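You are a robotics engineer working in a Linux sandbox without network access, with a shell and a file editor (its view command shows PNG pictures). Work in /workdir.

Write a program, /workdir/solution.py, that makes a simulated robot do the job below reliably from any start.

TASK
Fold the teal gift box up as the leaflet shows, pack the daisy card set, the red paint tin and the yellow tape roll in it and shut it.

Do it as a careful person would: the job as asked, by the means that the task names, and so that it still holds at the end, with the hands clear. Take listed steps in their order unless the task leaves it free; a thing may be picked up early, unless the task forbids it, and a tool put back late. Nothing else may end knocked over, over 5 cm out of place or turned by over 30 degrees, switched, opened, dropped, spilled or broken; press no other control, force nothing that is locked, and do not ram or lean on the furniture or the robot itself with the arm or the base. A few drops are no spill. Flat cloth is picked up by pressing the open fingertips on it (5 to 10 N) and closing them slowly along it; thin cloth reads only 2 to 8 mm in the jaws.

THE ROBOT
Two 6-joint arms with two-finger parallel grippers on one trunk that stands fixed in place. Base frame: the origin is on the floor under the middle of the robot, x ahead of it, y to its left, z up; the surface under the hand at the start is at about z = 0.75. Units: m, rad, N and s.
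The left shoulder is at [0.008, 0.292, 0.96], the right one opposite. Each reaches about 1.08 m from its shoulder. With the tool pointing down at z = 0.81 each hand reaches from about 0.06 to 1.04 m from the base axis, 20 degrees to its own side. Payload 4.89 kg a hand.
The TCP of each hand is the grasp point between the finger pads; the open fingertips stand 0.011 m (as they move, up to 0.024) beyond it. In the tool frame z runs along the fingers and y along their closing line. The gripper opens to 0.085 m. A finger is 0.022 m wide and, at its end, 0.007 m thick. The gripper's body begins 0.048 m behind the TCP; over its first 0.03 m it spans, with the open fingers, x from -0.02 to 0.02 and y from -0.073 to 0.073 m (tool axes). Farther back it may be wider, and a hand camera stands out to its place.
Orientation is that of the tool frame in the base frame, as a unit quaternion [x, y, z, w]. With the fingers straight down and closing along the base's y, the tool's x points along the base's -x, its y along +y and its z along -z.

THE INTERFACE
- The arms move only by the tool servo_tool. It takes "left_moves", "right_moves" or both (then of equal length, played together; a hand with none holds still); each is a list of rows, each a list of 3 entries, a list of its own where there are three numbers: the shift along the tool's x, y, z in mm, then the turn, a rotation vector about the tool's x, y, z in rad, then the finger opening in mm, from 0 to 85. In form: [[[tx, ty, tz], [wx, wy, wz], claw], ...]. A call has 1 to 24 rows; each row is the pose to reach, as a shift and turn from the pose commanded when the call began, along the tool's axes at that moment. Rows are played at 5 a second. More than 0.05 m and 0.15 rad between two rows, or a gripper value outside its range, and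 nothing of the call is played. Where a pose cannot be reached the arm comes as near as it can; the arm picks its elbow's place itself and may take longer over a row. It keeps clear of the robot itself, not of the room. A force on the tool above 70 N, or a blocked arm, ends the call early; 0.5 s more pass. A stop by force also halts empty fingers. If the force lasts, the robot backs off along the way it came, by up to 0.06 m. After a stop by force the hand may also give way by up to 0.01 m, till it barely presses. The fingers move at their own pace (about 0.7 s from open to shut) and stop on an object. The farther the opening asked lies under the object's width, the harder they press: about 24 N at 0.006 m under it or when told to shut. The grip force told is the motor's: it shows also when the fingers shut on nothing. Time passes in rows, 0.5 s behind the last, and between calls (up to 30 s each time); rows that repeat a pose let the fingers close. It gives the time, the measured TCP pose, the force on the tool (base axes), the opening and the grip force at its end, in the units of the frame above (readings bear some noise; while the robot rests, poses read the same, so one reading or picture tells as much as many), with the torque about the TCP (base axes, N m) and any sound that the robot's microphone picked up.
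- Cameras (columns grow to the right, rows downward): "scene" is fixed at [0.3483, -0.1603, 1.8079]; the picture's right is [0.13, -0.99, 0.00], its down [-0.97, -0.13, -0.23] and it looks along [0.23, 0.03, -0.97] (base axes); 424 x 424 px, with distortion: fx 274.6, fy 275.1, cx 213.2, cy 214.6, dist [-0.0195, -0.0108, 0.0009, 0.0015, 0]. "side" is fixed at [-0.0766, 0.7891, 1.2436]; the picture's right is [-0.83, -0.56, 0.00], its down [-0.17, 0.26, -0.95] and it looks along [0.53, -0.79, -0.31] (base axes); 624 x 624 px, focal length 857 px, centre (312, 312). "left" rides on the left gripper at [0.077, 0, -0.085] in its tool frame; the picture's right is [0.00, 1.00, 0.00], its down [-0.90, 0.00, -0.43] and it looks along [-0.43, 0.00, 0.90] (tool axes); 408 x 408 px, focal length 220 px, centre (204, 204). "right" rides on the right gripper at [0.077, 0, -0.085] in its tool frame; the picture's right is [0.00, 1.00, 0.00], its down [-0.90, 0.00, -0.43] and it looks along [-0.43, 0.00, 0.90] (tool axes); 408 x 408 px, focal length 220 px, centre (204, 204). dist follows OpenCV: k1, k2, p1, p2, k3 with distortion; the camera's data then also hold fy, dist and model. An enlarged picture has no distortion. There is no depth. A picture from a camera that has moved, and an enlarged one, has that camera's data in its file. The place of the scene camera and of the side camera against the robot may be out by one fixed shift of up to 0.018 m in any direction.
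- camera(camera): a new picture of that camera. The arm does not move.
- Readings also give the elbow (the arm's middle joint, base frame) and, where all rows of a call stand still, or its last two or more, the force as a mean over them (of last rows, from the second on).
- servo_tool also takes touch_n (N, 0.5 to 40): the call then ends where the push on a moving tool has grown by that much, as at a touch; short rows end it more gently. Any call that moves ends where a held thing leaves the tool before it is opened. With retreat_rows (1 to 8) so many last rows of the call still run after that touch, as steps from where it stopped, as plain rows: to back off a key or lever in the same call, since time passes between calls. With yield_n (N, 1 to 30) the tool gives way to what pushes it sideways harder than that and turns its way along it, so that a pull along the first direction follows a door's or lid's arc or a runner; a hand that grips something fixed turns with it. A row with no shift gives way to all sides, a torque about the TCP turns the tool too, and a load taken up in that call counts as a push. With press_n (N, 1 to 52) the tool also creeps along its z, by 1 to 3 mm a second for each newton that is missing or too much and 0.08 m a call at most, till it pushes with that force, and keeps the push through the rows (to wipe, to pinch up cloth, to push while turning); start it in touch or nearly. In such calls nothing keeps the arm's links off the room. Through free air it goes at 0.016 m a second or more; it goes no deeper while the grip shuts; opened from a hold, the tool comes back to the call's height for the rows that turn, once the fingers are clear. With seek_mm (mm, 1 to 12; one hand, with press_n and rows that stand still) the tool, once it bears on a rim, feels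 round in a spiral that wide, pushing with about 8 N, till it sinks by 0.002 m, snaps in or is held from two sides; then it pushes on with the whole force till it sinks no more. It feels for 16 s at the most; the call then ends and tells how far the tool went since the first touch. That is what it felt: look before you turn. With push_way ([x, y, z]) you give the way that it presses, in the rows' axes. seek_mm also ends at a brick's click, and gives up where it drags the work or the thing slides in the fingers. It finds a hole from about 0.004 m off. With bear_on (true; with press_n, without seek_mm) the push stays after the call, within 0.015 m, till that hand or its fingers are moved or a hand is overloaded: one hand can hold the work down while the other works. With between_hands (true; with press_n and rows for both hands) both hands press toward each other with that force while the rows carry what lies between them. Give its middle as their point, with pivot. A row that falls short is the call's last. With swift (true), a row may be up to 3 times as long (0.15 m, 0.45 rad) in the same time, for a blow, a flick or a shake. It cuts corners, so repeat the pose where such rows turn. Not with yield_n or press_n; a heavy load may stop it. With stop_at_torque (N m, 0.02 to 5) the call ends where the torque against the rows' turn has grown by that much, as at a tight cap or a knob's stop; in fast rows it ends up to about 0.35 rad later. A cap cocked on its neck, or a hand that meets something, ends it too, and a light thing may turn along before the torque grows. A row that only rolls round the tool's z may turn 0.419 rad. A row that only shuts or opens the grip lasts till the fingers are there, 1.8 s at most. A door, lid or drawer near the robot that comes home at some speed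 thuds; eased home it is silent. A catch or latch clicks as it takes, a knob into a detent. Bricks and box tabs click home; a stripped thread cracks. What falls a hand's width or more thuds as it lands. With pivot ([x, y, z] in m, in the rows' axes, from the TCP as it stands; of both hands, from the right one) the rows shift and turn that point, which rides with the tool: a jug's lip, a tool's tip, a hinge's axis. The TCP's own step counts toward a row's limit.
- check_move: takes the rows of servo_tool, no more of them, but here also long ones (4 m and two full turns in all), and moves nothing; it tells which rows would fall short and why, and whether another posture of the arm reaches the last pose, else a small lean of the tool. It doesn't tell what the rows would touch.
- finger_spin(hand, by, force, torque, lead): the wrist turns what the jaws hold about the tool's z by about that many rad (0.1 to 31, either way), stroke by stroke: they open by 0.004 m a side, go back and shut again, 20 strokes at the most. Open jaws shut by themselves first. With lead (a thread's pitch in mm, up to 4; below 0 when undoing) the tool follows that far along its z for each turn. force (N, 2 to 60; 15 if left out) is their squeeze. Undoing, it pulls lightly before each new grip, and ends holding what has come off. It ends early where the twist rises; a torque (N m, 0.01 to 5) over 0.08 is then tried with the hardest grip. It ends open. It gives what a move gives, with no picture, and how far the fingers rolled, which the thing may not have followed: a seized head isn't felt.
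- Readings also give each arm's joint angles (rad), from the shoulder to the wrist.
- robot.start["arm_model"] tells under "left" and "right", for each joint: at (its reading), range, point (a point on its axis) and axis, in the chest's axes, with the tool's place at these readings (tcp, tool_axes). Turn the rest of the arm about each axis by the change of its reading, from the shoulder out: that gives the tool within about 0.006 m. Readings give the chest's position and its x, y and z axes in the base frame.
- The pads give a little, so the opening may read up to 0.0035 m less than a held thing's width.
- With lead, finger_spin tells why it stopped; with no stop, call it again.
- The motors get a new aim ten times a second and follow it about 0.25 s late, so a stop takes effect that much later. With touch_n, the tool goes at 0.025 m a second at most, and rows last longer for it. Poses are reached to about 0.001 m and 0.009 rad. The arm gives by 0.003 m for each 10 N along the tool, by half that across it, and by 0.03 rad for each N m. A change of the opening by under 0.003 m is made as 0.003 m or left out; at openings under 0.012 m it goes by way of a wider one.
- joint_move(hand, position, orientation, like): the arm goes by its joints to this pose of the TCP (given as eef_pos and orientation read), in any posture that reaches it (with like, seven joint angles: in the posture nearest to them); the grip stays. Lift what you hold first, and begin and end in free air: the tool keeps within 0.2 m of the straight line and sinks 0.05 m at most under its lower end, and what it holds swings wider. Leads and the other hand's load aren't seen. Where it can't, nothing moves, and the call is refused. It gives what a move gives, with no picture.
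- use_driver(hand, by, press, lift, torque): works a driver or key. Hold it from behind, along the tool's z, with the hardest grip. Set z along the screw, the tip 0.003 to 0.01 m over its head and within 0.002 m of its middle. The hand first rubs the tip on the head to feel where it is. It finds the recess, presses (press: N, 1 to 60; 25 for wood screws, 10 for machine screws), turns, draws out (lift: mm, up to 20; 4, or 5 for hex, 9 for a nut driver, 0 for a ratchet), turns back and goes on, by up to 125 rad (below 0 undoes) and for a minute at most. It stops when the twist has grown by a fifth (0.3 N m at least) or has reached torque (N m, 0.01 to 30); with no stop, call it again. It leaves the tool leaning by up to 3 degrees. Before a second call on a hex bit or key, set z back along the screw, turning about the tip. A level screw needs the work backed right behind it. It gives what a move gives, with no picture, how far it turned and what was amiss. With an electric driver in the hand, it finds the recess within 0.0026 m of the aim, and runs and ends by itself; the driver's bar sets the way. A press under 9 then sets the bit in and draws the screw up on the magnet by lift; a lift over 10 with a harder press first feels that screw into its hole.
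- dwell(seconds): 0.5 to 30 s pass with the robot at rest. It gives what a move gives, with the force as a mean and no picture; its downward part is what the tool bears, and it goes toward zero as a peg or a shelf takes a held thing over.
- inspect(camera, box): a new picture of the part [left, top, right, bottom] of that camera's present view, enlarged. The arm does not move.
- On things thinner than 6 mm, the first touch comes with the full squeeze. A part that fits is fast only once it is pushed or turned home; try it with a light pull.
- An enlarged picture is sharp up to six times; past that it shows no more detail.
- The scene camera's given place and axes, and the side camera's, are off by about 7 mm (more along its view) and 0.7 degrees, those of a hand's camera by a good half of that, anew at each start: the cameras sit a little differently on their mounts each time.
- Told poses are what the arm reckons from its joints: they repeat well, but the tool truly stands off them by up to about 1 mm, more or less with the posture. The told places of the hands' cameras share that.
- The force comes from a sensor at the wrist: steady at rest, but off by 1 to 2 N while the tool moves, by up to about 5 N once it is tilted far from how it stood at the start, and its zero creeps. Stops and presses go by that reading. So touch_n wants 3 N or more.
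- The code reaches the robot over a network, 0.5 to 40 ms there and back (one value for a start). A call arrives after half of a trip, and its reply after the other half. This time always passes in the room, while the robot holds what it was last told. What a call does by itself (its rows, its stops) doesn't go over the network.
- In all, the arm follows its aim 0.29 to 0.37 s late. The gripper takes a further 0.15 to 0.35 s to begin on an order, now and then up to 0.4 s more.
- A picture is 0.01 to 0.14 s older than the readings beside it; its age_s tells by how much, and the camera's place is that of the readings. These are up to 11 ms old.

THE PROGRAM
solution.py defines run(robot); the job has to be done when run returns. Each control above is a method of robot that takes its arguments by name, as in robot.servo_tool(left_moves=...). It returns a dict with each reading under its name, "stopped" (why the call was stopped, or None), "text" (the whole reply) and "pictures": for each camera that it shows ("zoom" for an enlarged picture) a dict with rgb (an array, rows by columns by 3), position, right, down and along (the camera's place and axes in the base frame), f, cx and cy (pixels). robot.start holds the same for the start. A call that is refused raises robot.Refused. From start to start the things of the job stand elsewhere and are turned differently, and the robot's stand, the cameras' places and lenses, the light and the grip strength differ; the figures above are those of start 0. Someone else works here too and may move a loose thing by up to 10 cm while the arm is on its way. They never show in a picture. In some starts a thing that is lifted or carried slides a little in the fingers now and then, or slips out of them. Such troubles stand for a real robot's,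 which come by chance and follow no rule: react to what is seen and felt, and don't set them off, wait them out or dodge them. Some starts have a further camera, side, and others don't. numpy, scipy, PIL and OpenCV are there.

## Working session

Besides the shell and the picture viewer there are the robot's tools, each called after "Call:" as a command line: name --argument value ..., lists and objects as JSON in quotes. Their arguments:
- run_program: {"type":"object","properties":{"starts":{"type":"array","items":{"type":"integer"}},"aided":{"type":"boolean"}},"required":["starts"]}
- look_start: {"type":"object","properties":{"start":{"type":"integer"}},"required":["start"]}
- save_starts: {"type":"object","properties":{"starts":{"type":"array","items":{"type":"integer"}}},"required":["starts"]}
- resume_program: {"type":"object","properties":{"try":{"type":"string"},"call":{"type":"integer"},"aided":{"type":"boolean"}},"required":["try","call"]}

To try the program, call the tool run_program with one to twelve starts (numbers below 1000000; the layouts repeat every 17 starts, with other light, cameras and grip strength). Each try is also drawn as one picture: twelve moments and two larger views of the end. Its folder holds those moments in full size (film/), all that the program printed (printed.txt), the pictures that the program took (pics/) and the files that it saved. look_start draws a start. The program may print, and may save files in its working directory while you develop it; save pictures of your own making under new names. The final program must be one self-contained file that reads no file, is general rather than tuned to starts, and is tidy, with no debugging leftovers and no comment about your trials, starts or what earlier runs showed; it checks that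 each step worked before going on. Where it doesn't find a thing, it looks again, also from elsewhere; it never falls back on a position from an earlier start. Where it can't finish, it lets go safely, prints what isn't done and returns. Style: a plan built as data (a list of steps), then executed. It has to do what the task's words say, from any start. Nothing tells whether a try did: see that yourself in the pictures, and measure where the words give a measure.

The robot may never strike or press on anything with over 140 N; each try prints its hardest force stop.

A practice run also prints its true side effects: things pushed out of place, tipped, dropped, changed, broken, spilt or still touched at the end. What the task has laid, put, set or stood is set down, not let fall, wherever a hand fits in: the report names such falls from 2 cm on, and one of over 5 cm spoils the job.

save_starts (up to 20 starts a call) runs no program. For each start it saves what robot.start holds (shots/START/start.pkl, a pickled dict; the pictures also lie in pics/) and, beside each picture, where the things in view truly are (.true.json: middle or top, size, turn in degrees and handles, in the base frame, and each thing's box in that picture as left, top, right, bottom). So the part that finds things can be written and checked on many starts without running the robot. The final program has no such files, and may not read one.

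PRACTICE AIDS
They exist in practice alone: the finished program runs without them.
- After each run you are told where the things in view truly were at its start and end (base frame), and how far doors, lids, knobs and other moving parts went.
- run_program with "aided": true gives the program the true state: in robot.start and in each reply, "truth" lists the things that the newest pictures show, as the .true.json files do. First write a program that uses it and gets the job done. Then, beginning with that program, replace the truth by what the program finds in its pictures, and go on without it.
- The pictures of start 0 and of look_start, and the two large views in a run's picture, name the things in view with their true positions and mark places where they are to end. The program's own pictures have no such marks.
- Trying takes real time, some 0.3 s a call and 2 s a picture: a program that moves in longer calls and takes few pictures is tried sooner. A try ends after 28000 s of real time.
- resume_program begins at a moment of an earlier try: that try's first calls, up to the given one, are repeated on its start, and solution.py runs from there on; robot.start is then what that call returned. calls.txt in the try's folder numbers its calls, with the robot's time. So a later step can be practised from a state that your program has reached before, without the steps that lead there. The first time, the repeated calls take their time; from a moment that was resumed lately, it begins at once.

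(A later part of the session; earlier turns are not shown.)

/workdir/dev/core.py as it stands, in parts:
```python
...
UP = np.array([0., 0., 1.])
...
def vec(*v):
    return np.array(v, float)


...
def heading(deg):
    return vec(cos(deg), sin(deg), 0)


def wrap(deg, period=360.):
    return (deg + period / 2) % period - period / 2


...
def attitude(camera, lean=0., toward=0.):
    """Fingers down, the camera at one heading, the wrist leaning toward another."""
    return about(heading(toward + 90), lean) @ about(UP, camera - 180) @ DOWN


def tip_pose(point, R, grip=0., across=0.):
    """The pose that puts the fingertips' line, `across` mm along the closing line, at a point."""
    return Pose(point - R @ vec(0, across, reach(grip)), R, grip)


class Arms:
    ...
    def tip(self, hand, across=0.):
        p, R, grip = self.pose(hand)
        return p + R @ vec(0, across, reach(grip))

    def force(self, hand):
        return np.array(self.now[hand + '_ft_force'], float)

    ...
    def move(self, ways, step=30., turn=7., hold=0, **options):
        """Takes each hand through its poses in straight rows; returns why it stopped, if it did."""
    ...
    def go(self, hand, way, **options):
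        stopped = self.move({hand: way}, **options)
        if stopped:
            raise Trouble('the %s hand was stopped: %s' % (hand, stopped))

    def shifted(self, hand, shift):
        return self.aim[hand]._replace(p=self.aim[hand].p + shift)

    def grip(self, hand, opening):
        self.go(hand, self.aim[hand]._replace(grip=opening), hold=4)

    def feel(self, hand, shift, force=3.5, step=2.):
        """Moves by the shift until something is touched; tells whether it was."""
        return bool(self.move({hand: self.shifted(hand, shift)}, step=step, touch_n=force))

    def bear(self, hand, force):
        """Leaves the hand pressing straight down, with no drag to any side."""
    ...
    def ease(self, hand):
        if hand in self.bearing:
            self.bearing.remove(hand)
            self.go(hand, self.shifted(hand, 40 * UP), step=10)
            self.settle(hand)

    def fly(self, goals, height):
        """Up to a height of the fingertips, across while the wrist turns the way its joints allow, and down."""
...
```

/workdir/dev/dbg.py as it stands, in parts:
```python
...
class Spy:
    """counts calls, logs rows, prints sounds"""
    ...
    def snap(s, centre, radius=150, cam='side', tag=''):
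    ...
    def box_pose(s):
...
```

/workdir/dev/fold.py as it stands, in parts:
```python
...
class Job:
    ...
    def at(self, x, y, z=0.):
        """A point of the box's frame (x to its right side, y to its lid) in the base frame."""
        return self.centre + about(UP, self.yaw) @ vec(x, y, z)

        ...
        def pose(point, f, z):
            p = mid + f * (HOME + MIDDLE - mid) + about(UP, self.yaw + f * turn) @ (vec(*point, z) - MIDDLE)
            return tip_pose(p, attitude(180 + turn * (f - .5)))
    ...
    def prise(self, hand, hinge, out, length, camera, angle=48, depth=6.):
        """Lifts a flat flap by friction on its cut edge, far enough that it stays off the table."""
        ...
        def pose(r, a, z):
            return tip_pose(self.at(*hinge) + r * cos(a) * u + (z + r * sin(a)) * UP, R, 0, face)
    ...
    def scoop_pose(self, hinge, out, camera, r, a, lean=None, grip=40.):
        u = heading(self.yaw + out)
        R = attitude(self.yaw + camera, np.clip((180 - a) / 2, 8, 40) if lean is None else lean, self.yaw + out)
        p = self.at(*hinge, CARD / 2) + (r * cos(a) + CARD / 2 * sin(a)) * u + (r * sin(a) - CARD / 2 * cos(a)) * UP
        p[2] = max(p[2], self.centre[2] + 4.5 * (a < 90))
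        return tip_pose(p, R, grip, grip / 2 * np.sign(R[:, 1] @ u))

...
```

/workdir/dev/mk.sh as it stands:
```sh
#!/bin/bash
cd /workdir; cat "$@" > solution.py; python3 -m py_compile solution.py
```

Call:
resume_program --try "031_start9" --call 99 --aided true

```text
start 9: the program ran to its end; ended at 283 s after 52 calls; force stops 0; side effects: gift box is still touched; picture: runs/032_start9/film.png
truly, at the start (base frame, m): teal gift box middle [0.614, -0.215, 0.751], turned -87.0 degrees; daisy card set middle [0.406, -0.076, 0.759], turned -8.0 degrees; teal gift box inside top [0.616, -0.215, 0.753], turned -87.0 degrees; red paint tin middle [0.681, 0.016, 0.76], turned 17.0 degrees; yellow tape roll middle [0.62, -0.418, 0.759], turned 82.0 degrees; teal gift box right front ear middle [0.531, -0.331, 0.751], turned to 0.0 degrees (shut 90.0, open 0.0); teal gift box right side middle [0.621, -0.326, 0.751], turned to 0.0 degrees (shut 90.0, open 0.0); teal gift box right back ear middle [0.708, -0.32, 0.751], turned to 0.0 degrees (shut 90.0, open 0.0); teal gift box front wall middle [0.526, -0.221, 0.751], turned to -0.0 degrees (shut 90.0, open 0.0); teal gift box wall top middle [0.504, -0.222, 0.751], turned to -0.0 degrees (shut 90.0, open 0.0); teal gift box inner wall middle [0.482, -0.223, 0.751], turned to 0.0 degrees (shut 90.0, open 0.0); teal gift box left side middle [0.607, -0.105, 0.751], turned to 0.0 degrees (shut 90.0, open 0.0); teal gift box left front ear middle [0.518, -0.111, 0.751], turned to 0.0 degrees (shut 90.0, open 0.0); leaflet middle [0.84, -0.6, 0.883], turned -101.0 degrees; teal gift box left back ear middle [0.695, -0.1, 0.751], turned to 0.0 degrees (shut 90.0, open 0.0); teal gift box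 back wall middle [0.702, -0.21, 0.751], turned to -0.0 degrees (shut 90.0, open 0.0)
truly, at the end (base frame, m): teal gift box middle [0.556, 0.05, 0.751], turned -1.0 degrees; teal gift box inside top [0.556, 0.052, 0.753], turned -1.0 degrees; yellow tape roll middle [0.62, -0.418, 0.759], turned 82.0 degrees; teal gift box inner wall middle [0.555, -0.026, 0.796], turned to 73.2 degrees (shut 90.0, open 0.0); teal gift box back wall middle [0.557, 0.138, 0.752], turned to 0.1 degrees (shut 90.0, open 0.0); teal gift box wall top middle [0.555, -0.043, 0.785], turned to 29.5 degrees (shut 90.0, open 0.0); teal gift box right back ear middle [0.628, 0.115, 0.772], turned to 90.7 degrees (shut 90.0, open 0.0); teal gift box left back ear middle [0.485, 0.118, 0.772], turned to 87.6 degrees (shut 90.0, open 0.0); teal gift box front wall middle [0.555, -0.031, 0.767], turned to 52.3 degrees (shut 90.0, open 0.0); teal gift box left front ear middle [0.485, -0.015, 0.772], turned to 87.7 degrees (shut 90.0, open 0.0); teal gift box right front ear middle [0.625, -0.017, 0.772], turned to 87.7 degrees (shut 90.0, open 0.0); teal gift box right side middle [0.649, 0.049, 0.771], turned to 85.5 degrees (shut 90.0, open 0.0); teal gift box left side middle [0.463, 0.051, 0.771], turned to 84.7 degrees (shut 90.0, open 0.0); teal gift box lid middle [0.559, 0.221, 0.752], turned to -0.1 degrees (shut 90.0, open 0.0); teal gift box right lid wing middle [0.66, 0.222, 0.752], turned to 0.0 degrees (shut 90.0, open 0.0); teal gift box left lid wing middle [0.458, 0.225, 0.752], turned to 0.0 degrees (shut 90.0, open 0.0)
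truly, parts that move: teal gift box right front ear turns from 90 (shut) to 0 (open) degrees: 0 at the start, 0 to 90.4 on the way, 87.7 at the end; teal gift box right side turns from 90 (shut) to 0 (open) degrees: 0 at the start, 0 to 90.7 on the way, 85.5 at the end; teal gift box right back ear turns from 90 (shut) to 0 (open) degrees: 0 at the start, 0 to 90.7 on the way, 90.7 at the end; teal gift box front wall turns from 90 (shut) to 0 (open) degrees: -0 at the start, -0 to 90.8 on the way, 52.3 at the end; teal gift box wall top turns from 90 (shut) to 0 (open) degrees: -0 at the start, -0 to 58.3 on the way, 29.5 at the end; teal gift box inner wall turns from 90 (shut) to 0 (open) degrees: 0 at the start, -1.6 to 127.9 on the way, 73.2 at the end; teal gift box left side turns from 90 (shut) to 0 (open) degrees: 0 at the start, 0 to 92.4 on the way, 84.7 at the end; teal gift box left front ear turns from 90 (shut) to 0 (open) degrees: 0 at the start, 0 to 90 on the way, 87.7 at the end
[556.2  50.2 750. ] -0.8996587283379338
edge 81.5 [-0.6 -1.9 -0.7]
held 1.8
edge 86.2 [0.4 0.1 1. ]
held 2.1
edge 86.1 [ 0.1 -1.1  1.7]
held 2.3
edge 82.2 [-1.4  1.8  3. ]
held 6.5
[20] prised: FW=7 LBE=88 LFE=89 LS=85 RBE=91 RFE=90 RS=85 WT=5 box[0.556, 0.051, 0.751] -1.0 t0
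[23] wall up [ 0.6 -3.6 -0.2]: FW=77 IW=3 LBE=88 LFE=89 LS=85 RBE=91 RFE=90 RS=85 WT=9 box[0.556, 0.051, 0.751] -1.0 t0
[25] pinch [ 0.5 -2.6  1.9] 2.9: FW=76 IW=-2 LBE=88 LFE=89 LS=85 RBE=91 RFE=90 RS=85 WT=6 box[0.556, 0.051, 0.751] -1.0 t0
[27] creased [-3.7  0.9  8.1] 2.9: IW=96 LBE=88 LFE=89 LS=85 RBE=91 RFE=90 RS=85 WT=14 box[0.556, 0.05, 0.751] -1.0 t0
[31] released: FW=24 IW=46 LBE=88 LFE=89 LS=85 RBE=91 RFE=90 RS=85 WT=7 box[0.556, 0.05, 0.751] -1.0 t0
[34] stood [ 0.3 -3.   0.8]: FW=80 IW=79 LBE=88 LFE=89 LS=85 RBE=91 RFE=90 RS=85 WT=13 box[0.556, 0.05, 0.751] -1.0 t0
[36] down 110 [-0.4 -1.2  2.7] 37.7: FW=85 IW=96 LBE=88 LFE=89 LS=85 RBE=91 RFE=90 RS=85 WT=16 box[0.556, 0.05, 0.751] -1.0 t0
   [37] TEXT stopped in row 4 (right hand): the held thing left the tool; the commanded pose is now the measured one
[39] down 135 [-0.6 -3.   4.8] 28.7: FW=87 IW=117 LBE=88 LFE=89 LS=85 RBE=91 RFE=90 RS=85 WT=16 box[0.556, 0.05, 0.751] -1.0 t0
[41] down 154 [-0.3 -0.4  7.1] 21.5: FW=90 IW=128 LBE=88 LFE=90 LS=85 RBE=91 RFE=90 RS=85 WT=18 box[0.556, 0.05, 0.751] -1.0 t0
[43] down 166 [0.5 4.  6.3] 19.7: FW=90 IW=128 LBE=88 LFE=90 LS=86 RBE=91 RFE=90 RS=86 WT=25 box[0.556, 0.05, 0.751] -1.0 t0
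[46] pinched [-0.2 -0.3  3.5] 9.3: FW=91 IW=123 LBE=88 LFE=90 LS=86 RBE=91 RFE=90 RS=87 WT=56 box[0.556, 0.05, 0.751] -1.0 t0
[48] sunk [-2.  -1.7 16.5] 9.3: FW=91 IW=121 LBE=88 LFE=90 LS=87 RBE=91 RFE=90 RS=87 WT=58 box[0.556, 0.05, 0.751] -1.0 t0
[50] open: FW=87 IW=104 LBE=88 LFE=89 LS=87 RBE=91 RFE=89 RS=87 WT=42 box[0.556, 0.05, 0.751] -1.0 t0
[52] up: FW=52 IW=73 LBE=88 LFE=88 LS=85 RBE=91 RFE=88 RS=86 WT=30 box[0.556, 0.05, 0.751] -1.0 t0
```

```bash
cd /workdir
sed -n 141,148p runs/032_start9/calls.txt; tail -8 runs/032_start9/log.txt | cut -c1-200
cat > dev/e21.py <<'E'

def run(robot):
    spy = Spy(robot); J = Job(spy); A = J.arms; A.bearing.add('left'); J.anchor['left'] = A.tip('left')
    A.aim['right'] = A.aim['right']._replace(grip=0)
    spy.camera(camera='scene'); J.centre, J.yaw = spy.box_pose(); print(J.centre, J.yaw, A.tip('right') - J.centre)
    look = lambda tag: spy.snap(J.at(0, -60, 50), 130, tag=tag)
    A.go('right', A.shifted('right', -6 * UP), step=2, hold=1)
    R = attitude(J.yaw + 90, 25, J.yaw + 25)
    A.fly({'left': tip_pose(J.at(68, -65, 60), R)}, 830); look('over %s' % A.force('left'))
    print(A.feel('left', -20 * UP), A.tip('left') - J.centre)
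    for f in (20, 35, 50):
        A.move({'left': A.aim['left']}, hold=5, press_n=f, bear_on=True, push_way=(R.T @ -UP).tolist())
        look('press %s %s %s %.1f' % (A.force('left'), A.tip('left') - J.centre, A.force('right'), A.pose('right').grip))
    A.grip('right', 30); look('let go %s' % (A.tip('left') - J.centre))
    A.bearing.add('left'); A.ease('left'); look('eased')
    A.go('right', A.shifted('right', 60 * UP)); look('up')
E
dev/mk.sh dev/core.py dev/dbg.py dev/fold.py dev/e21.py
```

```text
141 274.1 s servo_tool
142 274.1 s inspect
143 275.8 s servo_tool
144 277.6 s servo_tool
145 277.6 s inspect
146 279.1 s servo_tool
147 279.1 s inspect
148 282.2 s servo_tool
38 servo_tool t=270.6 [556.5  97.9 778.3] F[ 1.1  1.6 39.7] w0.0 q[0.127, 0.56, 0.0, 2.072, 2.716, 1.044, -1.435] | [555.1 -13.7 793.2] F[-0.6 -3.   4.8] w28.7 q[0.368, 0.581, 0.0, 1.873, 2.571, 1.293
40 servo_tool t=272.5 [556.5  97.9 778.3] F[ 1.6  1.5 39.5] w0.0 q[0.127, 0.56, 0.0, 2.072, 2.716, 1.044, -1.435] | [555.1 -14.5 791.2] F[-0.3 -0.4  7.1] w21.5 q[0.4, 0.588, 0.0, 1.836, 2.513, 1.375, 
42 servo_tool t=274.1 [556.5  97.9 778.3] F[ 1.5  1.  39.5] w0.0 q[0.127, 0.56, 0.0, 2.072, 2.716, 1.044, -1.435] | [555.2 -12.7 790.5] F[0.5 4.  6.3] w19.7 q[0.442, 0.602, 0.0, 1.782, 2.433, 1.477, 0
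44 servo_tool t=275.8 [556.5  97.7 778.3] F[ 1.4  1.  40. ] w0.0 q[0.129, 0.56, 0.0, 2.072, 2.716, 1.044, -1.435] | [555.1 -13.1 789.9] F[1.4 4.6 5. ] w14.5 q[0.478, 0.62, 0.0, 1.731, 2.356, 1.573, 0.
45 servo_tool t=277.6 [556.4  97.7 778.3] F[ 1.1  1.1 39.6] w0.0 q[0.127, 0.56, 0.0, 2.072, 2.716, 1.044, -1.435] | [555.  -15.5 788.7] F[-0.2 -0.3  3.5] w9.3 q[0.475, 0.62, 0.0, 1.731, 2.353, 1.576, 
47 servo_tool t=279.1 [556.4  97.7 778.3] F[ 1.8  0.8 39.3] w0.0 q[0.129, 0.56, 0.0, 2.072, 2.716, 1.044, -1.435] | [555.  -15.6 788.4] F[-2.  -1.7 16.5] w9.3 q[0.475, 0.621, 0.0, 1.731, 2.354, 1.574,
49 servo_tool t=282.2 [556.4  97.7 778.3] F[ 1.4  0.9 39.6] w0.0 q[0.127, 0.56, 0.0, 2.072, 2.716, 1.042, -1.435] | [554.6 -15.5 789.2] F[-0.8  1.8  1.9] w40.3 q[0.475, 0.618, 0.0, 1.733, 2.354, 1.574
51 servo_tool t=283.2 [556.4  97.7 778.3] F[ 1.5  1.  39.2] w0.0 q[0.127, 0.56, 0.0, 2.072, 2.716, 1.042, -1.435] | [554.8 -15.6 841.4] F[-0.6  0.2  0.1] w40.0 q[0.473, 0.536, 0.0, 1.7, 2.236, 1.569, 
```

Call:
resume_program --try "032_start9" --call 145 --aided true

```text
start 9: the program ran to its end; ended at 298 s after 21 calls; force stops 0; side effects: none; picture: runs/033_start9/film.png
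truly, at the start (base frame, m): teal gift box middle [0.614, -0.215, 0.751], turned -87.0 degrees; daisy card set middle [0.406, -0.076, 0.759], turned -8.0 degrees; teal gift box inside top [0.616, -0.215, 0.753], turned -87.0 degrees; red paint tin middle [0.681, 0.016, 0.76], turned 17.0 degrees; yellow tape roll middle [0.62, -0.418, 0.759], turned 82.0 degrees; teal gift box right front ear middle [0.531, -0.331, 0.751], turned to 0.0 degrees (shut 90.0, open 0.0); teal gift box right side middle [0.621, -0.326, 0.751], turned to 0.0 degrees (shut 90.0, open 0.0); teal gift box right back ear middle [0.708, -0.32, 0.751], turned to 0.0 degrees (shut 90.0, open 0.0); teal gift box front wall middle [0.526, -0.221, 0.751], turned to -0.0 degrees (shut 90.0, open 0.0); teal gift box wall top middle [0.504, -0.222, 0.751], turned to -0.0 degrees (shut 90.0, open 0.0); teal gift box inner wall middle [0.482, -0.223, 0.751], turned to 0.0 degrees (shut 90.0, open 0.0); teal gift box left side middle [0.607, -0.105, 0.751], turned to 0.0 degrees (shut 90.0, open 0.0); teal gift box left front ear middle [0.518, -0.111, 0.751], turned to 0.0 degrees (shut 90.0, open 0.0); leaflet middle [0.84, -0.6, 0.883], turned -101.0 degrees; teal gift box left back ear middle [0.695, -0.1, 0.751], turned to 0.0 degrees (shut 90.0, open 0.0); teal gift box back wall middle [0.702, -0.21, 0.751], turned to -0.0 degrees (shut 90.0, open 0.0)
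truly, at the end (base frame, m): teal gift box middle [0.56, 0.046, 0.752], turned -2.0 degrees; teal gift box inside top [0.56, 0.048, 0.753], turned -2.0 degrees; yellow tape roll middle [0.62, -0.418, 0.759], turned 82.0 degrees; teal gift box wall top middle [0.557, -0.02, 0.789], turned to 93.5 degrees (shut 90.0, open 0.0); teal gift box right front ear middle [0.625, -0.022, 0.771], turned to 89.5 degrees (shut 90.0, open 0.0); teal gift box front wall middle [0.557, -0.023, 0.771], turned to 89.2 degrees (shut 90.0, open 0.0); teal gift box inner wall middle [0.557, -0.016, 0.77], turned to 85.4 degrees (shut 90.0, open 0.0); teal gift box right side middle [0.651, 0.043, 0.771], turned to 89.7 degrees (shut 90.0, open 0.0); teal gift box left front ear middle [0.489, -0.017, 0.771], turned to 89.5 degrees (shut 90.0, open 0.0); teal gift box right back ear middle [0.632, 0.109, 0.77], turned to 90.6 degrees (shut 90.0, open 0.0); teal gift box left side middle [0.468, 0.05, 0.771], turned to 89.7 degrees (shut 90.0, open 0.0); teal gift box left back ear middle [0.492, 0.116, 0.77], turned to 87.6 degrees (shut 90.0, open 0.0); teal gift box back wall middle [0.563, 0.135, 0.752], turned to -0.1 degrees (shut 90.0, open 0.0); teal gift box right lid wing middle [0.667, 0.216, 0.752], turned to 0.0 degrees (shut 90.0, open 0.0); teal gift box lid middle [0.566, 0.218, 0.752], turned to 0.0 degrees (shut 90.0, open 0.0); teal gift box left lid wing middle [0.465, 0.224, 0.752], turned to 0.0 degrees (shut 90.0, open 0.0)
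truly, parts that move: teal gift box right front ear turns from 90 (shut) to 0 (open) degrees: 0 at the start, 0 to 90.4 on the way, 89.5 at the end; teal gift box right side turns from 90 (shut) to 0 (open) degrees: 0 at the start, 0 to 89.7 on the way, 89.7 at the end; teal gift box right back ear turns from 90 (shut) to 0 (open) degrees: 0 at the start, 0 to 90.7 on the way, 90.6 at the end; teal gift box front wall turns from 90 (shut) to 0 (open) degrees: -0 at the start, -0 to 90.8 on the way, 89.2 at the end; teal gift box wall top turns from 90 (shut) to 0 (open) degrees: -0 at the start, -0 to 95.1 on the way, 93.5 at the end; teal gift box inner wall turns from 90 (shut) to 0 (open) degrees: 0 at the start, -1.6 to 127.9 on the way, 85.4 at the end; teal gift box left side turns from 90 (shut) to 0 (open) degrees: 0 at the start, 0 to 89.7 on the way, 89.7 at the end; teal gift box left front ear turns from 90 (shut) to 0 (open) degrees: 0 at the start, 0 to 90 on the way, 89.5 at the end
[556.2  50.2 750. ] -0.8996587283379338 [ -1.  -65.8  14.3]
[7] over [ 4.1 11.1  7.2]: FW=91 IW=120 LBE=88 LFE=90 LS=87 RBE=91 RFE=90 RS=87 WT=60 box[0.56, 0.048, 0.753] -2.0 t2
True [ 69.5 -63.8  55.5]
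[10] press [ 0.3  1.  17.9] [ 70.5 -64.2  43.3] [ 0.  -1.   0.2] 9.3: FW=91 IW=119 LBE=88 LFE=90 LS=87 RBE=91 RFE=90 RS=87 WT=60 box[0.56, 0.048, 0.753] -2.0 t1
[12] press [-4.1  2.4 34.8] [ 70.7 -64.6  43. ] [ 2.3 -1.2  0.2] 9.3: FW=91 IW=119 LBE=88 LFE=90 LS=87 RBE=91 RFE=90 RS=87 WT=61 box[0.56, 0.047, 0.753] -2.0 t1
[14] press [-6.3  3.6 50.4] [ 71.1 -64.8  42.5] [ 4.3 -1.8  0.2] 9.3: FW=90 IW=117 LBE=88 LFE=90 LS=87 RBE=91 RFE=90 RS=87 WT=63 box[0.56, 0.047, 0.753] -2.0 t1
   [15] TEXT heard: click, click
[16] let go [ 71.6 -64.3  39.1]: FW=89 IW=85 LBE=88 LFE=90 LS=90 RBE=91 RFE=90 RS=90 WT=95 box[0.561, 0.047, 0.752] -2.0 t1
[19] eased: FW=89 IW=85 LBE=88 LFE=90 LS=90 RBE=91 RFE=90 RS=90 WT=94 box[0.56, 0.046, 0.752] -2.0 t0
[21] up: FW=89 IW=85 LBE=88 LFE=90 LS=90 RBE=91 RFE=90 RS=90 WT=94 box[0.56, 0.046, 0.752] -2.0 t0
```

```bash
cd /workdir
python3 - <<'E'
import pickle,numpy as np
e=pickle.load(open('dev/est.pkl','rb'))
for k,v in e.items(): print(k,np.round(v[0],3),round(float(v[1]),1))
s=pickle.load(open('shots/0/start.pkl','rb'))
for h in ('left','right'): print([j['range'] for j in s['arm_model'][h]['joints']] if 'joints' in s['arm_model'][h] else s['arm_model'][h])
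print(s.keys())
E
cat dev/e9.py
```

```text
0 [ 0.581 -0.146] 1.9
1 [ 0.388 -0.232] 2.6
2 [ 0.478 -0.203] -1.1
3 [ 0.492 -0.118] 1.3
4 [ 0.68  -0.107] -1.1
5 [ 0.497 -0.067] -2.2
6 [ 0.548 -0.13 ] 1.7
7 [ 0.694 -0.129] -1.2
8 [ 0.67  -0.155] -1.4
9 [ 0.614 -0.215] -1.5
10 [ 0.706 -0.097] -1.6
11 [ 0.436 -0.357] -0.5
12 [ 0.532 -0.197] -1.2
13 [ 0.62  -0.024] -1.0
14 [ 0.501 -0.187] -1.2
15 [ 0.624 -0.111] -1.7
16 [ 0.702 -0.173] 1.2
{'at': [0.38362, 0.2508, 0.0, 1.53641, 1.78704, 1.57062, 0.38362], 'range': [[-2.96706, 2.96706], [-1.65806, 1.95477], [0.0, 0.0], [0.03491, 2.86234], [-1.15192, 4.76475], [-2.96706, 2.96706], [-3.05433, 3.05433]], 'point': [[0.06, 0.42, 0.0], [0.0084, 0.292, 0.0], [0.0084, 0.292, 0.0], [0.1552, 0.374, 0.4117], [0.5102, 0.2307, 0.3276], [0.4627, 0.113, 0.3276], [0.5554, 0.0755, 0.2276]], 'axis': [[0.0, 0.0, -1.0], [0.3743, 0.9273, 0.0], [0.0, 0.0, 0.0], [0.3743, 0.9273, 0.0], [-0.3743, -0.9273, 0.0], [0.9273, -0.3743, -0.0001], [0.0001, 0.0001, 1.0]], 'slides': [False, False, False, False, False, False, False], 'tcp': [0.5554, 0.0755, 0.0855], 'tool_axes': [[-1.0, 0.0, 0.0001], [0.0, 1.0, -0.0001], [-0.0001, -0.0001, -1.0]]}
{'at': [-0.18239, 0.06807, 0.0, 1.87431, 1.94255, 1.57097, -0.18239], 'range': [[-2.96706, 2.96706], [-1.65806, 1.95477], [0.0, 0.0], [0.03491, 2.86234], [-1.15192, 4.76475], [-2.96706, 2.96706], [-3.05433, 3.05433]], 'point': [[0.06, -0.42, 0.0], [0.085, -0.2843, 0.0], [0.085, -0.2843, 0.0], [0.0897, -0.4184, 0.424], [0.4489, -0.4846, 0.2817], [0.4719, -0.3597, 0.2817], [0.5703, -0.3779, 0.1818]], 'axis': [[0.0, 0.0, 1.0], [0.1814, 0.9834, 0.0], [0.0, 0.0, 0.0], [0.1814, 0.9834, 0.0], [-0.1814, -0.9834, 0.0], [-0.9834, 0.1814, -0.0003], [0.0003, -0.0001, -1.0]], 'slides': [False, False, False, False, False, False, False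], 'tcp': [0.5703, -0.3779, 0.0397], 'tool_axes': [[-1.0, 0.0001, -0.0003], [0.0001, 1.0, -0.0001], [0.0003, -0.0001, -1.0]]}
dict_keys(['stopped', 'text', 't', 'left_eef_pos', 'left_orientation', 'left_ft_force', 'left_ft_torque', 'left_gripper_width', 'left_grip_force', 'left_joint angles', 'left_elbow', 'right_eef_pos', 'right_orientation', 'right_ft_force', 'right_ft_torque', 'right_gripper_width', 'right_grip_force', 'right_joint angles', 'right_elbow', 'chest position', 'chest axes', 'pictures', 'arm_model'])

def run(robot):
    spy = Spy(robot); J = Job(spy); A = J.arms
    def loc():
        spy.camera(camera='scene'); J.centre, J.yaw = spy.box_pose(); print(f'[{spy.n}] box', J.centre, round(J.yaw, 1))
    A.move({'left': tip_pose(vec(600, 150, 950), attitude(180)), 'right': tip_pose(vec(450, -400, 1000), attitude(180))})
    for name, w, spot in (('red paint tin', 49, (700, 520)), ('daisy card set', 55, (400, 520))):
        t = spy.thing(name); c = vec(*t['centre'][:2], 0.752) * 1000
        R = attitude(180 + wrap(t['yaw'], 180))
        at = lambda p, g, R=R: tip_pose(p, R, w)._replace(grip=g)
        A.go('left', [at(c + 100 * UP, 80), at(c + 20 * UP, 80)]); A.go('left', at(c, 80), step=8)
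        A.grip('left', w - 4)
        s = vec(*spot, 752); R = attitude(180)
        A.go('left', [at(c + 80 * UP, w - 4), at(s + 80 * UP, w - 4, R), at(s + 6 * UP, w - 4, R)])
        A.feel('left', -10 * UP); A.grip('left', 80); A.go('left', A.shifted('left', 80 * UP))
    loc(); J.drag(); loc()
    for i in range(3):
        if abs(J.yaw) > 4: J.swivel(); loc()
    J.retire('left'); loc()
    J.hold('right', 0, -20)
    J.fold('left', (91.4, 20), 0, 38.4, 90, 146); spy.snap(J.at(0, 0, 30), tag='right side')
    J.fold('left', (-91.4, 20), 180, 38.4, 90, 146); spy.snap(J.at(0, 0, 30), tag='left side')
    J.ear('left', -1, 1); spy.snap(J.at(0, 0, 30), tag='ear')
    J.ear('left', 1, 1); spy.snap(J.at(0, 0, 30), tag='ear')
    J.retire('left', 'right'); loc()
    J.hold('left', 0, 20)
    J.ear('right', -1, -1); J.ear('right', 1, -1); spy.snap(J.at(0, 0, 30), tag='ear')
    J.retire('right'); spy.snap(J.at(0, 0, 30), cam='scene', tag='ear')
```

```bash
cd /workdir; cat > dev/e22.py <<'E'

def run(robot):
    spy = Spy(robot); J = Job(spy); A = J.arms
    A.move({'left': tip_pose(vec(500, 380, 1000), attitude(180)), 'right': tip_pose(vec(420, -450, 1050), attitude(180))})
    spy.camera(camera='scene'); J.centre, J.yaw = spy.box_pose()
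    s = 1 if heading(J.yaw)[1] > 0 else -1
    A.fly({'right': tip_pose(J.at(-20 * s, 175, 16), attitude(-90, 30, -90))}, 850); A.feel('right', -16 * UP); A.bear('right', 40)
    hinge, out = (87 * s, 182), 90 - 90 * s
    cam = 90 if abs(wrap(J.yaw + 90 - 180)) < 90 else -90
    def state(tag):
        spy.camera(camera='scene'); print(tag, [(t['name'][14:], t['now']) for t in spy.truth if abs(t.get('now', 0)) > 2])
    J.prise('left', hinge, out, 30.4, cam)
    pose = lambda r, a: J.scoop_pose(hinge, out, cam, r, a)
    A.go('left', [pose(44, 25), pose(38, 0)], hold=3); zero = A.force('left')
    A.go('left', [pose(25, a) for a in np.linspace(0, 110, 10)], step=8, hold=4); print('F', A.force('left') - zero); state('at 110')
    A.go('left', [pose(25, a) for a in np.linspace(110, 30, 6)], step=8); state('rest')
    A.go('left', [pose(25, a) for a in np.linspace(30, 185, 14)], step=8, hold=4); print('F', A.force('left') - zero); state('at max')
    A.go('left', [pose(25, a) for a in np.linspace(170, 60, 8)] + [pose(60, 40)], step=8); state('rest')
E
dev/mk.sh dev/core.py dev/dbg.py dev/fold.py dev/e22.py
```

```text
(no output)
```

Call:
run_program --starts '[13,4,15,0]' --aided true

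```text
start 13: the program ran to its end; ended at 41 s after 20 calls; force stops 0; side effects: gift box lid is still touched; picture: runs/034_start13/film.png
truly, at the start (base frame, m): teal gift box middle [0.62, -0.024, 0.751], turned -60.0 degrees; daisy card set middle [0.385, 0.015, 0.759], turned -100.0 degrees; teal gift box inside top [0.622, -0.023, 0.753], turned -60.0 degrees; red paint tin middle [0.419, -0.151, 0.76], turned -31.0 degrees; yellow tape roll middle [0.641, -0.32, 0.759], turned -123.0 degrees; teal gift box left back ear middle [0.64, 0.116, 0.751], turned to 0.0 degrees (shut 90.0, open 0.0); teal gift box left side middle [0.564, 0.071, 0.751], turned to 0.0 degrees (shut 90.0, open 0.0); teal gift box left lid wing middle [0.719, 0.151, 0.751], turned to 0.0 degrees (shut 90.0, open 0.0); teal gift box back wall middle [0.697, 0.021, 0.751], turned to -0.0 degrees (shut 90.0, open 0.0); teal gift box lid middle [0.768, 0.063, 0.751], turned to 0.0 degrees (shut 90.0, open 0.0); teal gift box left front ear middle [0.488, 0.026, 0.751], turned to 0.0 degrees (shut 90.0, open 0.0); teal gift box right front ear middle [0.599, -0.164, 0.751], turned to 0.0 degrees (shut 90.0, open 0.0); teal gift box lid flap middle [0.836, 0.103, 0.751], turned to 0.0 degrees (shut 90.0, open 0.0); teal gift box front wall middle [0.544, -0.069, 0.751], turned to -0.0 degrees (shut 90.0, open 0.0); teal gift box wall top middle [0.525, -0.08, 0.751], turned to -0.0 degrees (shut 90.0, open 0.0); teal gift box right back ear middle [0.752, -0.075, 0.751], turned to 0.0 degrees (shut 90.0, open 0.0)
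truly, at the end (base frame, m): teal gift box middle [0.62, -0.024, 0.752], turned -60.0 degrees; daisy card set middle [0.385, 0.015, 0.759], turned -100.0 degrees; teal gift box inside top [0.622, -0.023, 0.753], turned -60.0 degrees; red paint tin middle [0.419, -0.151, 0.76], turned -31.0 degrees; yellow tape roll middle [0.641, -0.32, 0.759], turned -123.0 degrees; teal gift box lid middle [0.769, 0.062, 0.751], turned to 0.0 degrees (shut 90.0, open 0.0); teal gift box left lid wing middle [0.728, 0.138, 0.765], turned to 92.6 degrees (shut 90.0, open 0.0); teal gift box right lid wing middle [0.821, -0.025, 0.751], turned to 0.2 degrees (shut 90.0, open 0.0); teal gift box back wall middle [0.697, 0.02, 0.751], turned to -0.1 degrees (shut 90.0, open 0.0); teal gift box lid flap middle [0.837, 0.101, 0.751], turned to 0.1 degrees (shut 90.0, open 0.0); teal gift box right back ear middle [0.751, -0.076, 0.752], turned to 0.0 degrees (shut 90.0, open 0.0); teal gift box left back ear middle [0.641, 0.115, 0.752], turned to -0.0 degrees (shut 90.0, open 0.0); teal gift box right side middle [0.676, -0.12, 0.752], turned to 0.0 degrees (shut 90.0, open 0.0); teal gift box left side middle [0.565, 0.072, 0.752], turned to -0.0 degrees (shut 90.0, open 0.0); teal gift box front wall middle [0.544, -0.068, 0.752], turned to 0.0 degrees (shut 90.0, open 0.0); teal gift box right front ear middle [0.598, -0.164, 0.752], turned to 0.0 degrees (shut 90.0, open 0.0)
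truly, parts that move: teal gift box left back ear turns from 90 (shut) to 0 (open) degrees: 0 at the start, 0 to 0 on the way, -0 at the end; teal gift box left side turns from 90 (shut) to 0 (open) degrees: 0 at the start, 0 to 0 on the way, -0 at the end; teal gift box left lid wing turns from 90 (shut) to 0 (open) degrees: 0 at the start, 0 to 172 on the way, 92.6 at the end; teal gift box back wall turns from 90 (shut) to 0 (open) degrees: -0 at the start, -0.1 to -0 on the way, -0.1 at the end; teal gift box lid turns from 90 (shut) to 0 (open) degrees: 0 at the start, 0 to 0.1 on the way, 0 at the end; teal gift box left front ear turns from 90 (shut) to 0 (open) degrees: 0 at the start, 0 to 0 on the way, 0 at the end; teal gift box right front ear turns from 90 (shut) to 0 (open) degrees: 0 at the start, 0 to 0 on the way, 0 at the end; teal gift box lid flap turns from 90 (shut) to 0 (open) degrees: 0 at the start, 0 to 0.1 on the way, 0.1 at the end
edge 31.8 [-1.1  0.3  1.4]
held 15.5
F [-2.   2.8  0.7]
at 110 [('left lid wing', 102.4)]
rest [('left lid wing', 53.3)]
F [-2.5 -1.  10. ]
at max [('left lid wing', 172.0)]
rest [('left lid wing', 92.6)]

start 4: the program ran to its end; ended at 42 s after 20 calls; force stops 0; side effects: gift box lid is still touched; picture: runs/034_start4/film.png
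truly, at the start (base frame, m): teal gift box middle [0.68, -0.107, 0.751], turned -61.0 degrees; daisy card set middle [0.547, 0.1, 0.759], turned 107.0 degrees; teal gift box inside top [0.681, -0.106, 0.753], turned -61.0 degrees; red paint tin middle [0.673, 0.088, 0.76], turned -64.0 degrees; yellow tape roll middle [0.436, -0.158, 0.759], turned -96.0 degrees; teal gift box inner wall middle [0.563, -0.17, 0.751], turned to 0.0 degrees (shut 90.0, open 0.0); teal gift box wall top middle [0.583, -0.16, 0.751], turned to -0.0 degrees (shut 90.0, open 0.0); teal gift box front wall middle [0.602, -0.149, 0.751], turned to -0.0 degrees (shut 90.0, open 0.0); teal gift box right front ear middle [0.654, -0.246, 0.751], turned to 0.0 degrees (shut 90.0, open 0.0); teal gift box left front ear middle [0.549, -0.053, 0.751], turned to 0.0 degrees (shut 90.0, open 0.0); teal gift box right side middle [0.733, -0.204, 0.751], turned to 0.0 degrees (shut 90.0, open 0.0); teal gift box left side middle [0.627, -0.01, 0.751], turned to 0.0 degrees (shut 90.0, open 0.0); teal gift box back wall middle [0.757, -0.065, 0.751], turned to -0.0 degrees (shut 90.0, open 0.0); teal gift box left back ear middle [0.704, 0.032, 0.751], turned to 0.0 degrees (shut 90.0, open 0.0); teal gift box left lid wing middle [0.784, 0.065, 0.751], turned to 0.0 degrees (shut 90.0, open 0.0); teal gift box right back ear middle [0.809, -0.162, 0.751], turned to 0.0 degrees (shut 90.0, open 0.0)
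truly, at the end (base frame, m): teal gift box middle [0.68, -0.108, 0.752], turned -62.0 degrees; daisy card set middle [0.547, 0.1, 0.759], turned 107.0 degrees; teal gift box inside top [0.681, -0.107, 0.753], turned -62.0 degrees; red paint tin middle [0.673, 0.088, 0.76], turned -64.0 degrees; yellow tape roll middle [0.436, -0.158, 0.759], turned -96.0 degrees; teal gift box lid middle [0.83, -0.026, 0.751], turned to 0.0 degrees (shut 90.0, open 0.0); teal gift box left lid wing middle [0.791, 0.051, 0.765], turned to 92.2 degrees (shut 90.0, open 0.0); teal gift box right lid wing middle [0.881, -0.114, 0.751], turned to 0.1 degrees (shut 90.0, open 0.0); teal gift box back wall middle [0.757, -0.066, 0.751], turned to -0.1 degrees (shut 90.0, open 0.0); teal gift box lid flap middle [0.899, 0.011, 0.751], turned to 0.1 degrees (shut 90.0, open 0.0); teal gift box right back ear middle [0.809, -0.163, 0.752], turned to 0.0 degrees (shut 90.0, open 0.0); teal gift box left back ear middle [0.704, 0.031, 0.752], turned to -0.0 degrees (shut 90.0, open 0.0); teal gift box right side middle [0.732, -0.205, 0.752], turned to 0.0 degrees (shut 90.0, open 0.0); teal gift box left side middle [0.627, -0.01, 0.752], turned to -0.0 degrees (shut 90.0, open 0.0); teal gift box front wall middle [0.602, -0.15, 0.752], turned to 0.0 degrees (shut 90.0, open 0.0); teal gift box right front ear middle [0.654, -0.247, 0.752], turned to 0.0 degrees (shut 90.0, open 0.0)
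truly, parts that move: teal gift box inner wall turns from 90 (shut) to 0 (open) degrees: 0 at the start, 0 to 0 on the way, 0 at the end; teal gift box wall top turns from 90 (shut) to 0 (open) degrees: -0 at the start, -0 to -0 on the way, -0 at the end; teal gift box front wall turns from 90 (shut) to 0 (open) degrees: -0 at the start, -0 to -0 on the way, 0 at the end; teal gift box right front ear turns from 90 (shut) to 0 (open) degrees: 0 at the start, 0 to 0 on the way, 0 at the end; teal gift box left front ear turns from 90 (shut) to 0 (open) degrees: 0 at the start, 0 to 0 on the way, -0 at the end; teal gift box right side turns from 90 (shut) to 0 (open) degrees: 0 at the start, 0 to 0 on the way, 0 at the end; teal gift box left side turns from 90 (shut) to 0 (open) degrees: 0 at the start, 0 to 0 on the way, -0 at the end; teal gift box back wall turns from 90 (shut) to 0 (open) degrees: -0 at the start, -0.1 to -0 on the way, -0.1 at the end
edge 29.1 [-1.4  2.4  1.3]
held 15.7
F [-0.5  3.9  0.5]
at 110 [('left lid wing', 98.8)]
rest [('left lid wing', 51.3)]
F [-1.  -0.7  6.7]
at max [('left lid wing', 172.0)]
rest [('left lid wing', 92.2)]

start 15: the program ran to its end; ended at 42 s after 20 calls; force stops 0; side effects: gift box lid is still touched; picture: runs/034_start15/film.png
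truly, at the start (base frame, m): teal gift box middle [0.624, -0.111, 0.751], turned -99.0 degrees; daisy card set middle [0.403, 0.013, 0.759], turned 44.0 degrees; teal gift box inside top [0.625, -0.111, 0.753], turned -99.0 degrees; red paint tin middle [0.688, 0.096, 0.76], turned -144.0 degrees; yellow tape roll middle [0.398, -0.135, 0.759], turned 91.0 degrees; teal gift box right front ear middle [0.519, -0.207, 0.751], turned to 0.0 degrees (shut 90.0, open 0.0); teal gift box right side middle [0.607, -0.22, 0.751], turned to 0.0 degrees (shut 90.0, open 0.0); teal gift box left front ear middle [0.552, 0.012, 0.751], turned to 0.0 degrees (shut 90.0, open 0.0); teal gift box left side middle [0.641, -0.002, 0.751], turned to 0.0 degrees (shut 90.0, open 0.0); teal gift box wall top middle [0.514, -0.094, 0.751], turned to -0.0 degrees (shut 90.0, open 0.0); teal gift box front wall middle [0.536, -0.098, 0.751], turned to -0.0 degrees (shut 90.0, open 0.0); teal gift box inner wall middle [0.493, -0.091, 0.751], turned to 0.0 degrees (shut 90.0, open 0.0); teal gift box left back ear middle [0.727, -0.015, 0.751], turned to 0.0 degrees (shut 90.0, open 0.0); teal gift box right back ear middle [0.693, -0.233, 0.751], turned to 0.0 degrees (shut 90.0, open 0.0); teal gift box back wall middle [0.711, -0.124, 0.751], turned to -0.0 degrees (shut 90.0, open 0.0); teal gift box left lid wing middle [0.811, -0.038, 0.751], turned to 0.0 degrees (shut 90.0, open 0.0)
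truly, at the end (base frame, m): teal gift box middle [0.624, -0.111, 0.752], turned -99.0 degrees; daisy card set middle [0.403, 0.013, 0.759], turned 44.0 degrees; teal gift box inside top [0.625, -0.111, 0.753], turned -99.0 degrees; red paint tin middle [0.688, 0.096, 0.76], turned -144.0 degrees; yellow tape roll middle [0.398, -0.135, 0.759], turned 91.0 degrees; teal gift box lid middle [0.793, -0.137, 0.751], turned to 0.0 degrees (shut 90.0, open 0.0); teal gift box left lid wing middle [0.809, -0.052, 0.765], turned to 92.9 degrees (shut 90.0, open 0.0); teal gift box right lid wing middle [0.78, -0.237, 0.751], turned to 0.1 degrees (shut 90.0, open 0.0); teal gift box lid flap middle [0.871, -0.149, 0.751], turned to 0.1 degrees (shut 90.0, open 0.0); teal gift box back wall middle [0.711, -0.124, 0.751], turned to -0.1 degrees (shut 90.0, open 0.0); teal gift box left back ear middle [0.727, -0.015, 0.752], turned to -0.0 degrees (shut 90.0, open 0.0); teal gift box right back ear middle [0.693, -0.233, 0.752], turned to 0.0 degrees (shut 90.0, open 0.0); teal gift box right side middle [0.607, -0.22, 0.752], turned to 0.0 degrees (shut 90.0, open 0.0); teal gift box left side middle [0.641, -0.002, 0.752], turned to -0.0 degrees (shut 90.0, open 0.0); teal gift box front wall middle [0.536, -0.098, 0.752], turned to 0.0 degrees (shut 90.0, open 0.0); teal gift box right front ear middle [0.519, -0.207, 0.752], turned to 0.0 degrees (shut 90.0, open 0.0)
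truly, parts that move: teal gift box right front ear turns from 90 (shut) to 0 (open) degrees: 0 at the start, 0 to 0 on the way, 0 at the end; teal gift box right side turns from 90 (shut) to 0 (open) degrees: 0 at the start, 0 to 0 on the way, 0 at the end; teal gift box left front ear turns from 90 (shut) to 0 (open) degrees: 0 at the start, 0 to 0 on the way, -0 at the end; teal gift box left side turns from 90 (shut) to 0 (open) degrees: 0 at the start, 0 to 0 on the way, -0 at the end; teal gift box wall top turns from 90 (shut) to 0 (open) degrees: -0 at the start, -0 to -0 on the way, -0 at the end; teal gift box front wall turns from 90 (shut) to 0 (open) degrees: -0 at the start, -0 to -0 on the way, 0 at the end; teal gift box inner wall turns from 90 (shut) to 0 (open) degrees: 0 at the start, 0 to 0 on the way, 0 at the end; teal gift box left back ear turns from 90 (shut) to 0 (open) degrees: 0 at the start, 0 to 0 on the way, -0 at the end
edge 33.9 [-0.2 -0.3  0.3]
held 12.5
F [ 1.6  4.5 -0.8]
at 110 [('left lid wing', 104.1)]
rest [('left lid wing', 54.1)]
F [0.1 1.9 8.8]
at max [('left lid wing', 172.0)]
rest [('left lid wing', 92.9)]

start 0: the program ran to its end; ended at 52 s after 28 calls; force stops 0; side effects: gift box lid is still touched; picture: runs/034_start0/film.png
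truly, at the start (base frame, m): teal gift box middle [0.581, -0.146, 0.751], turned 107.0 degrees; daisy card set middle [0.385, 0.001, 0.759], turned 161.0 degrees; teal gift box inside top [0.58, -0.146, 0.753], turned 107.0 degrees; red paint tin middle [0.7, 0.033, 0.76], turned -59.0 degrees; yellow tape roll middle [0.632, -0.427, 0.759], turned 10.0 degrees; teal gift box left back ear middle [0.53, -0.277, 0.751], turned to 0.0 degrees (shut 90.0, open 0.0); teal gift box left side middle [0.614, -0.251, 0.751], turned to 0.0 degrees (shut 90.0, open 0.0); teal gift box left lid wing middle [0.445, -0.293, 0.751], turned to 0.0 degrees (shut 90.0, open 0.0); teal gift box right side middle [0.549, -0.04, 0.751], turned to 0.0 degrees (shut 90.0, open 0.0); teal gift box right front ear middle [0.634, -0.014, 0.751], turned to 0.0 degrees (shut 90.0, open 0.0); teal gift box left front ear middle [0.699, -0.225, 0.751], turned to 0.0 degrees (shut 90.0, open 0.0); teal gift box back wall middle [0.497, -0.171, 0.751], turned to -0.0 degrees (shut 90.0, open 0.0); leaflet middle [0.81, -0.554, 0.883], turned -102.0 degrees; teal gift box right back ear middle [0.465, -0.066, 0.751], turned to 0.0 degrees (shut 90.0, open 0.0); teal gift box lid middle [0.418, -0.196, 0.751], turned to 0.0 degrees (shut 90.0, open 0.0); teal gift box front wall middle [0.666, -0.12, 0.751], turned to -0.0 degrees (shut 90.0, open 0.0)
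truly, at the end (base frame, m): teal gift box middle [0.581, -0.146, 0.752], turned 107.0 degrees; daisy card set middle [0.385, 0.001, 0.759], turned 161.0 degrees; teal gift box inside top [0.58, -0.146, 0.753], turned 107.0 degrees; red paint tin middle [0.7, 0.033, 0.76], turned -59.0 degrees; yellow tape roll middle [0.632, -0.427, 0.759], turned 10.0 degrees; teal gift box lid middle [0.418, -0.196, 0.751], turned to 0.0 degrees (shut 90.0, open 0.0); teal gift box right lid wing middle [0.39, -0.114, 0.765], turned to 93.5 degrees (shut 90.0, open 0.0); teal gift box left lid wing middle [0.445, -0.293, 0.751], turned to 0.2 degrees (shut 90.0, open 0.0); teal gift box lid flap middle [0.342, -0.219, 0.751], turned to 0.1 degrees (shut 90.0, open 0.0); teal gift box back wall middle [0.497, -0.172, 0.751], turned to -0.1 degrees (shut 90.0, open 0.0); teal gift box right back ear middle [0.465, -0.066, 0.752], turned to 0.0 degrees (shut 90.0, open 0.0); teal gift box left back ear middle [0.53, -0.277, 0.752], turned to 0.0 degrees (shut 90.0, open 0.0); teal gift box right side middle [0.549, -0.04, 0.752], turned to -0.0 degrees (shut 90.0, open 0.0); teal gift box left side middle [0.614, -0.251, 0.752], turned to 0.0 degrees (shut 90.0, open 0.0); teal gift box front wall middle [0.666, -0.12, 0.752], turned to 0.0 degrees (shut 90.0, open 0.0); teal gift box right front ear middle [0.634, -0.014, 0.752], turned to 0.0 degrees (shut 90.0, open 0.0)
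truly, parts that move: teal gift box left back ear turns from 90 (shut) to 0 (open) degrees: 0 at the start, 0 to 0 on the way, 0 at the end; teal gift box left side turns from 90 (shut) to 0 (open) degrees: 0 at the start, 0 to 0 on the way, 0 at the end; teal gift box left lid wing turns from 90 (shut) to 0 (open) degrees: 0 at the start, 0 to 0.2 on the way, 0.2 at the end; teal gift box right side turns from 90 (shut) to 0 (open) degrees: 0 at the start, 0 to 0 on the way, -0 at the end; teal gift box right front ear turns from 90 (shut) to 0 (open) degrees: 0 at the start, 0 to 0 on the way, 0 at the end; teal gift box left front ear turns from 90 (shut) to 0 (open) degrees: 0 at the start, 0 to 0 on the way, 0 at the end; teal gift box back wall turns from 90 (shut) to 0 (open) degrees: -0 at the start, -0.1 to -0 on the way, -0.1 at the end; teal gift box right back ear turns from 90 (shut) to 0 (open) degrees: 0 at the start, 0 to 0 on the way, 0 at the end
edge 36.8 [ 0.4 -1.   1.9]
held 0.5
edge 36.8 [ 0.2 -1.2  1.6]
held 0.9
edge 36.1 [ 0.5 -1.6  3.6]
held 13.1
F [ 2.6  3.8 -2.7]
at 110 [('right lid wing', 100.9)]
rest [('right lid wing', 52.6)]
F [ 0.4  3.6 11.6]
at max [('right lid wing', 172.0)]
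rest [('right lid wing', 93.5)]
```

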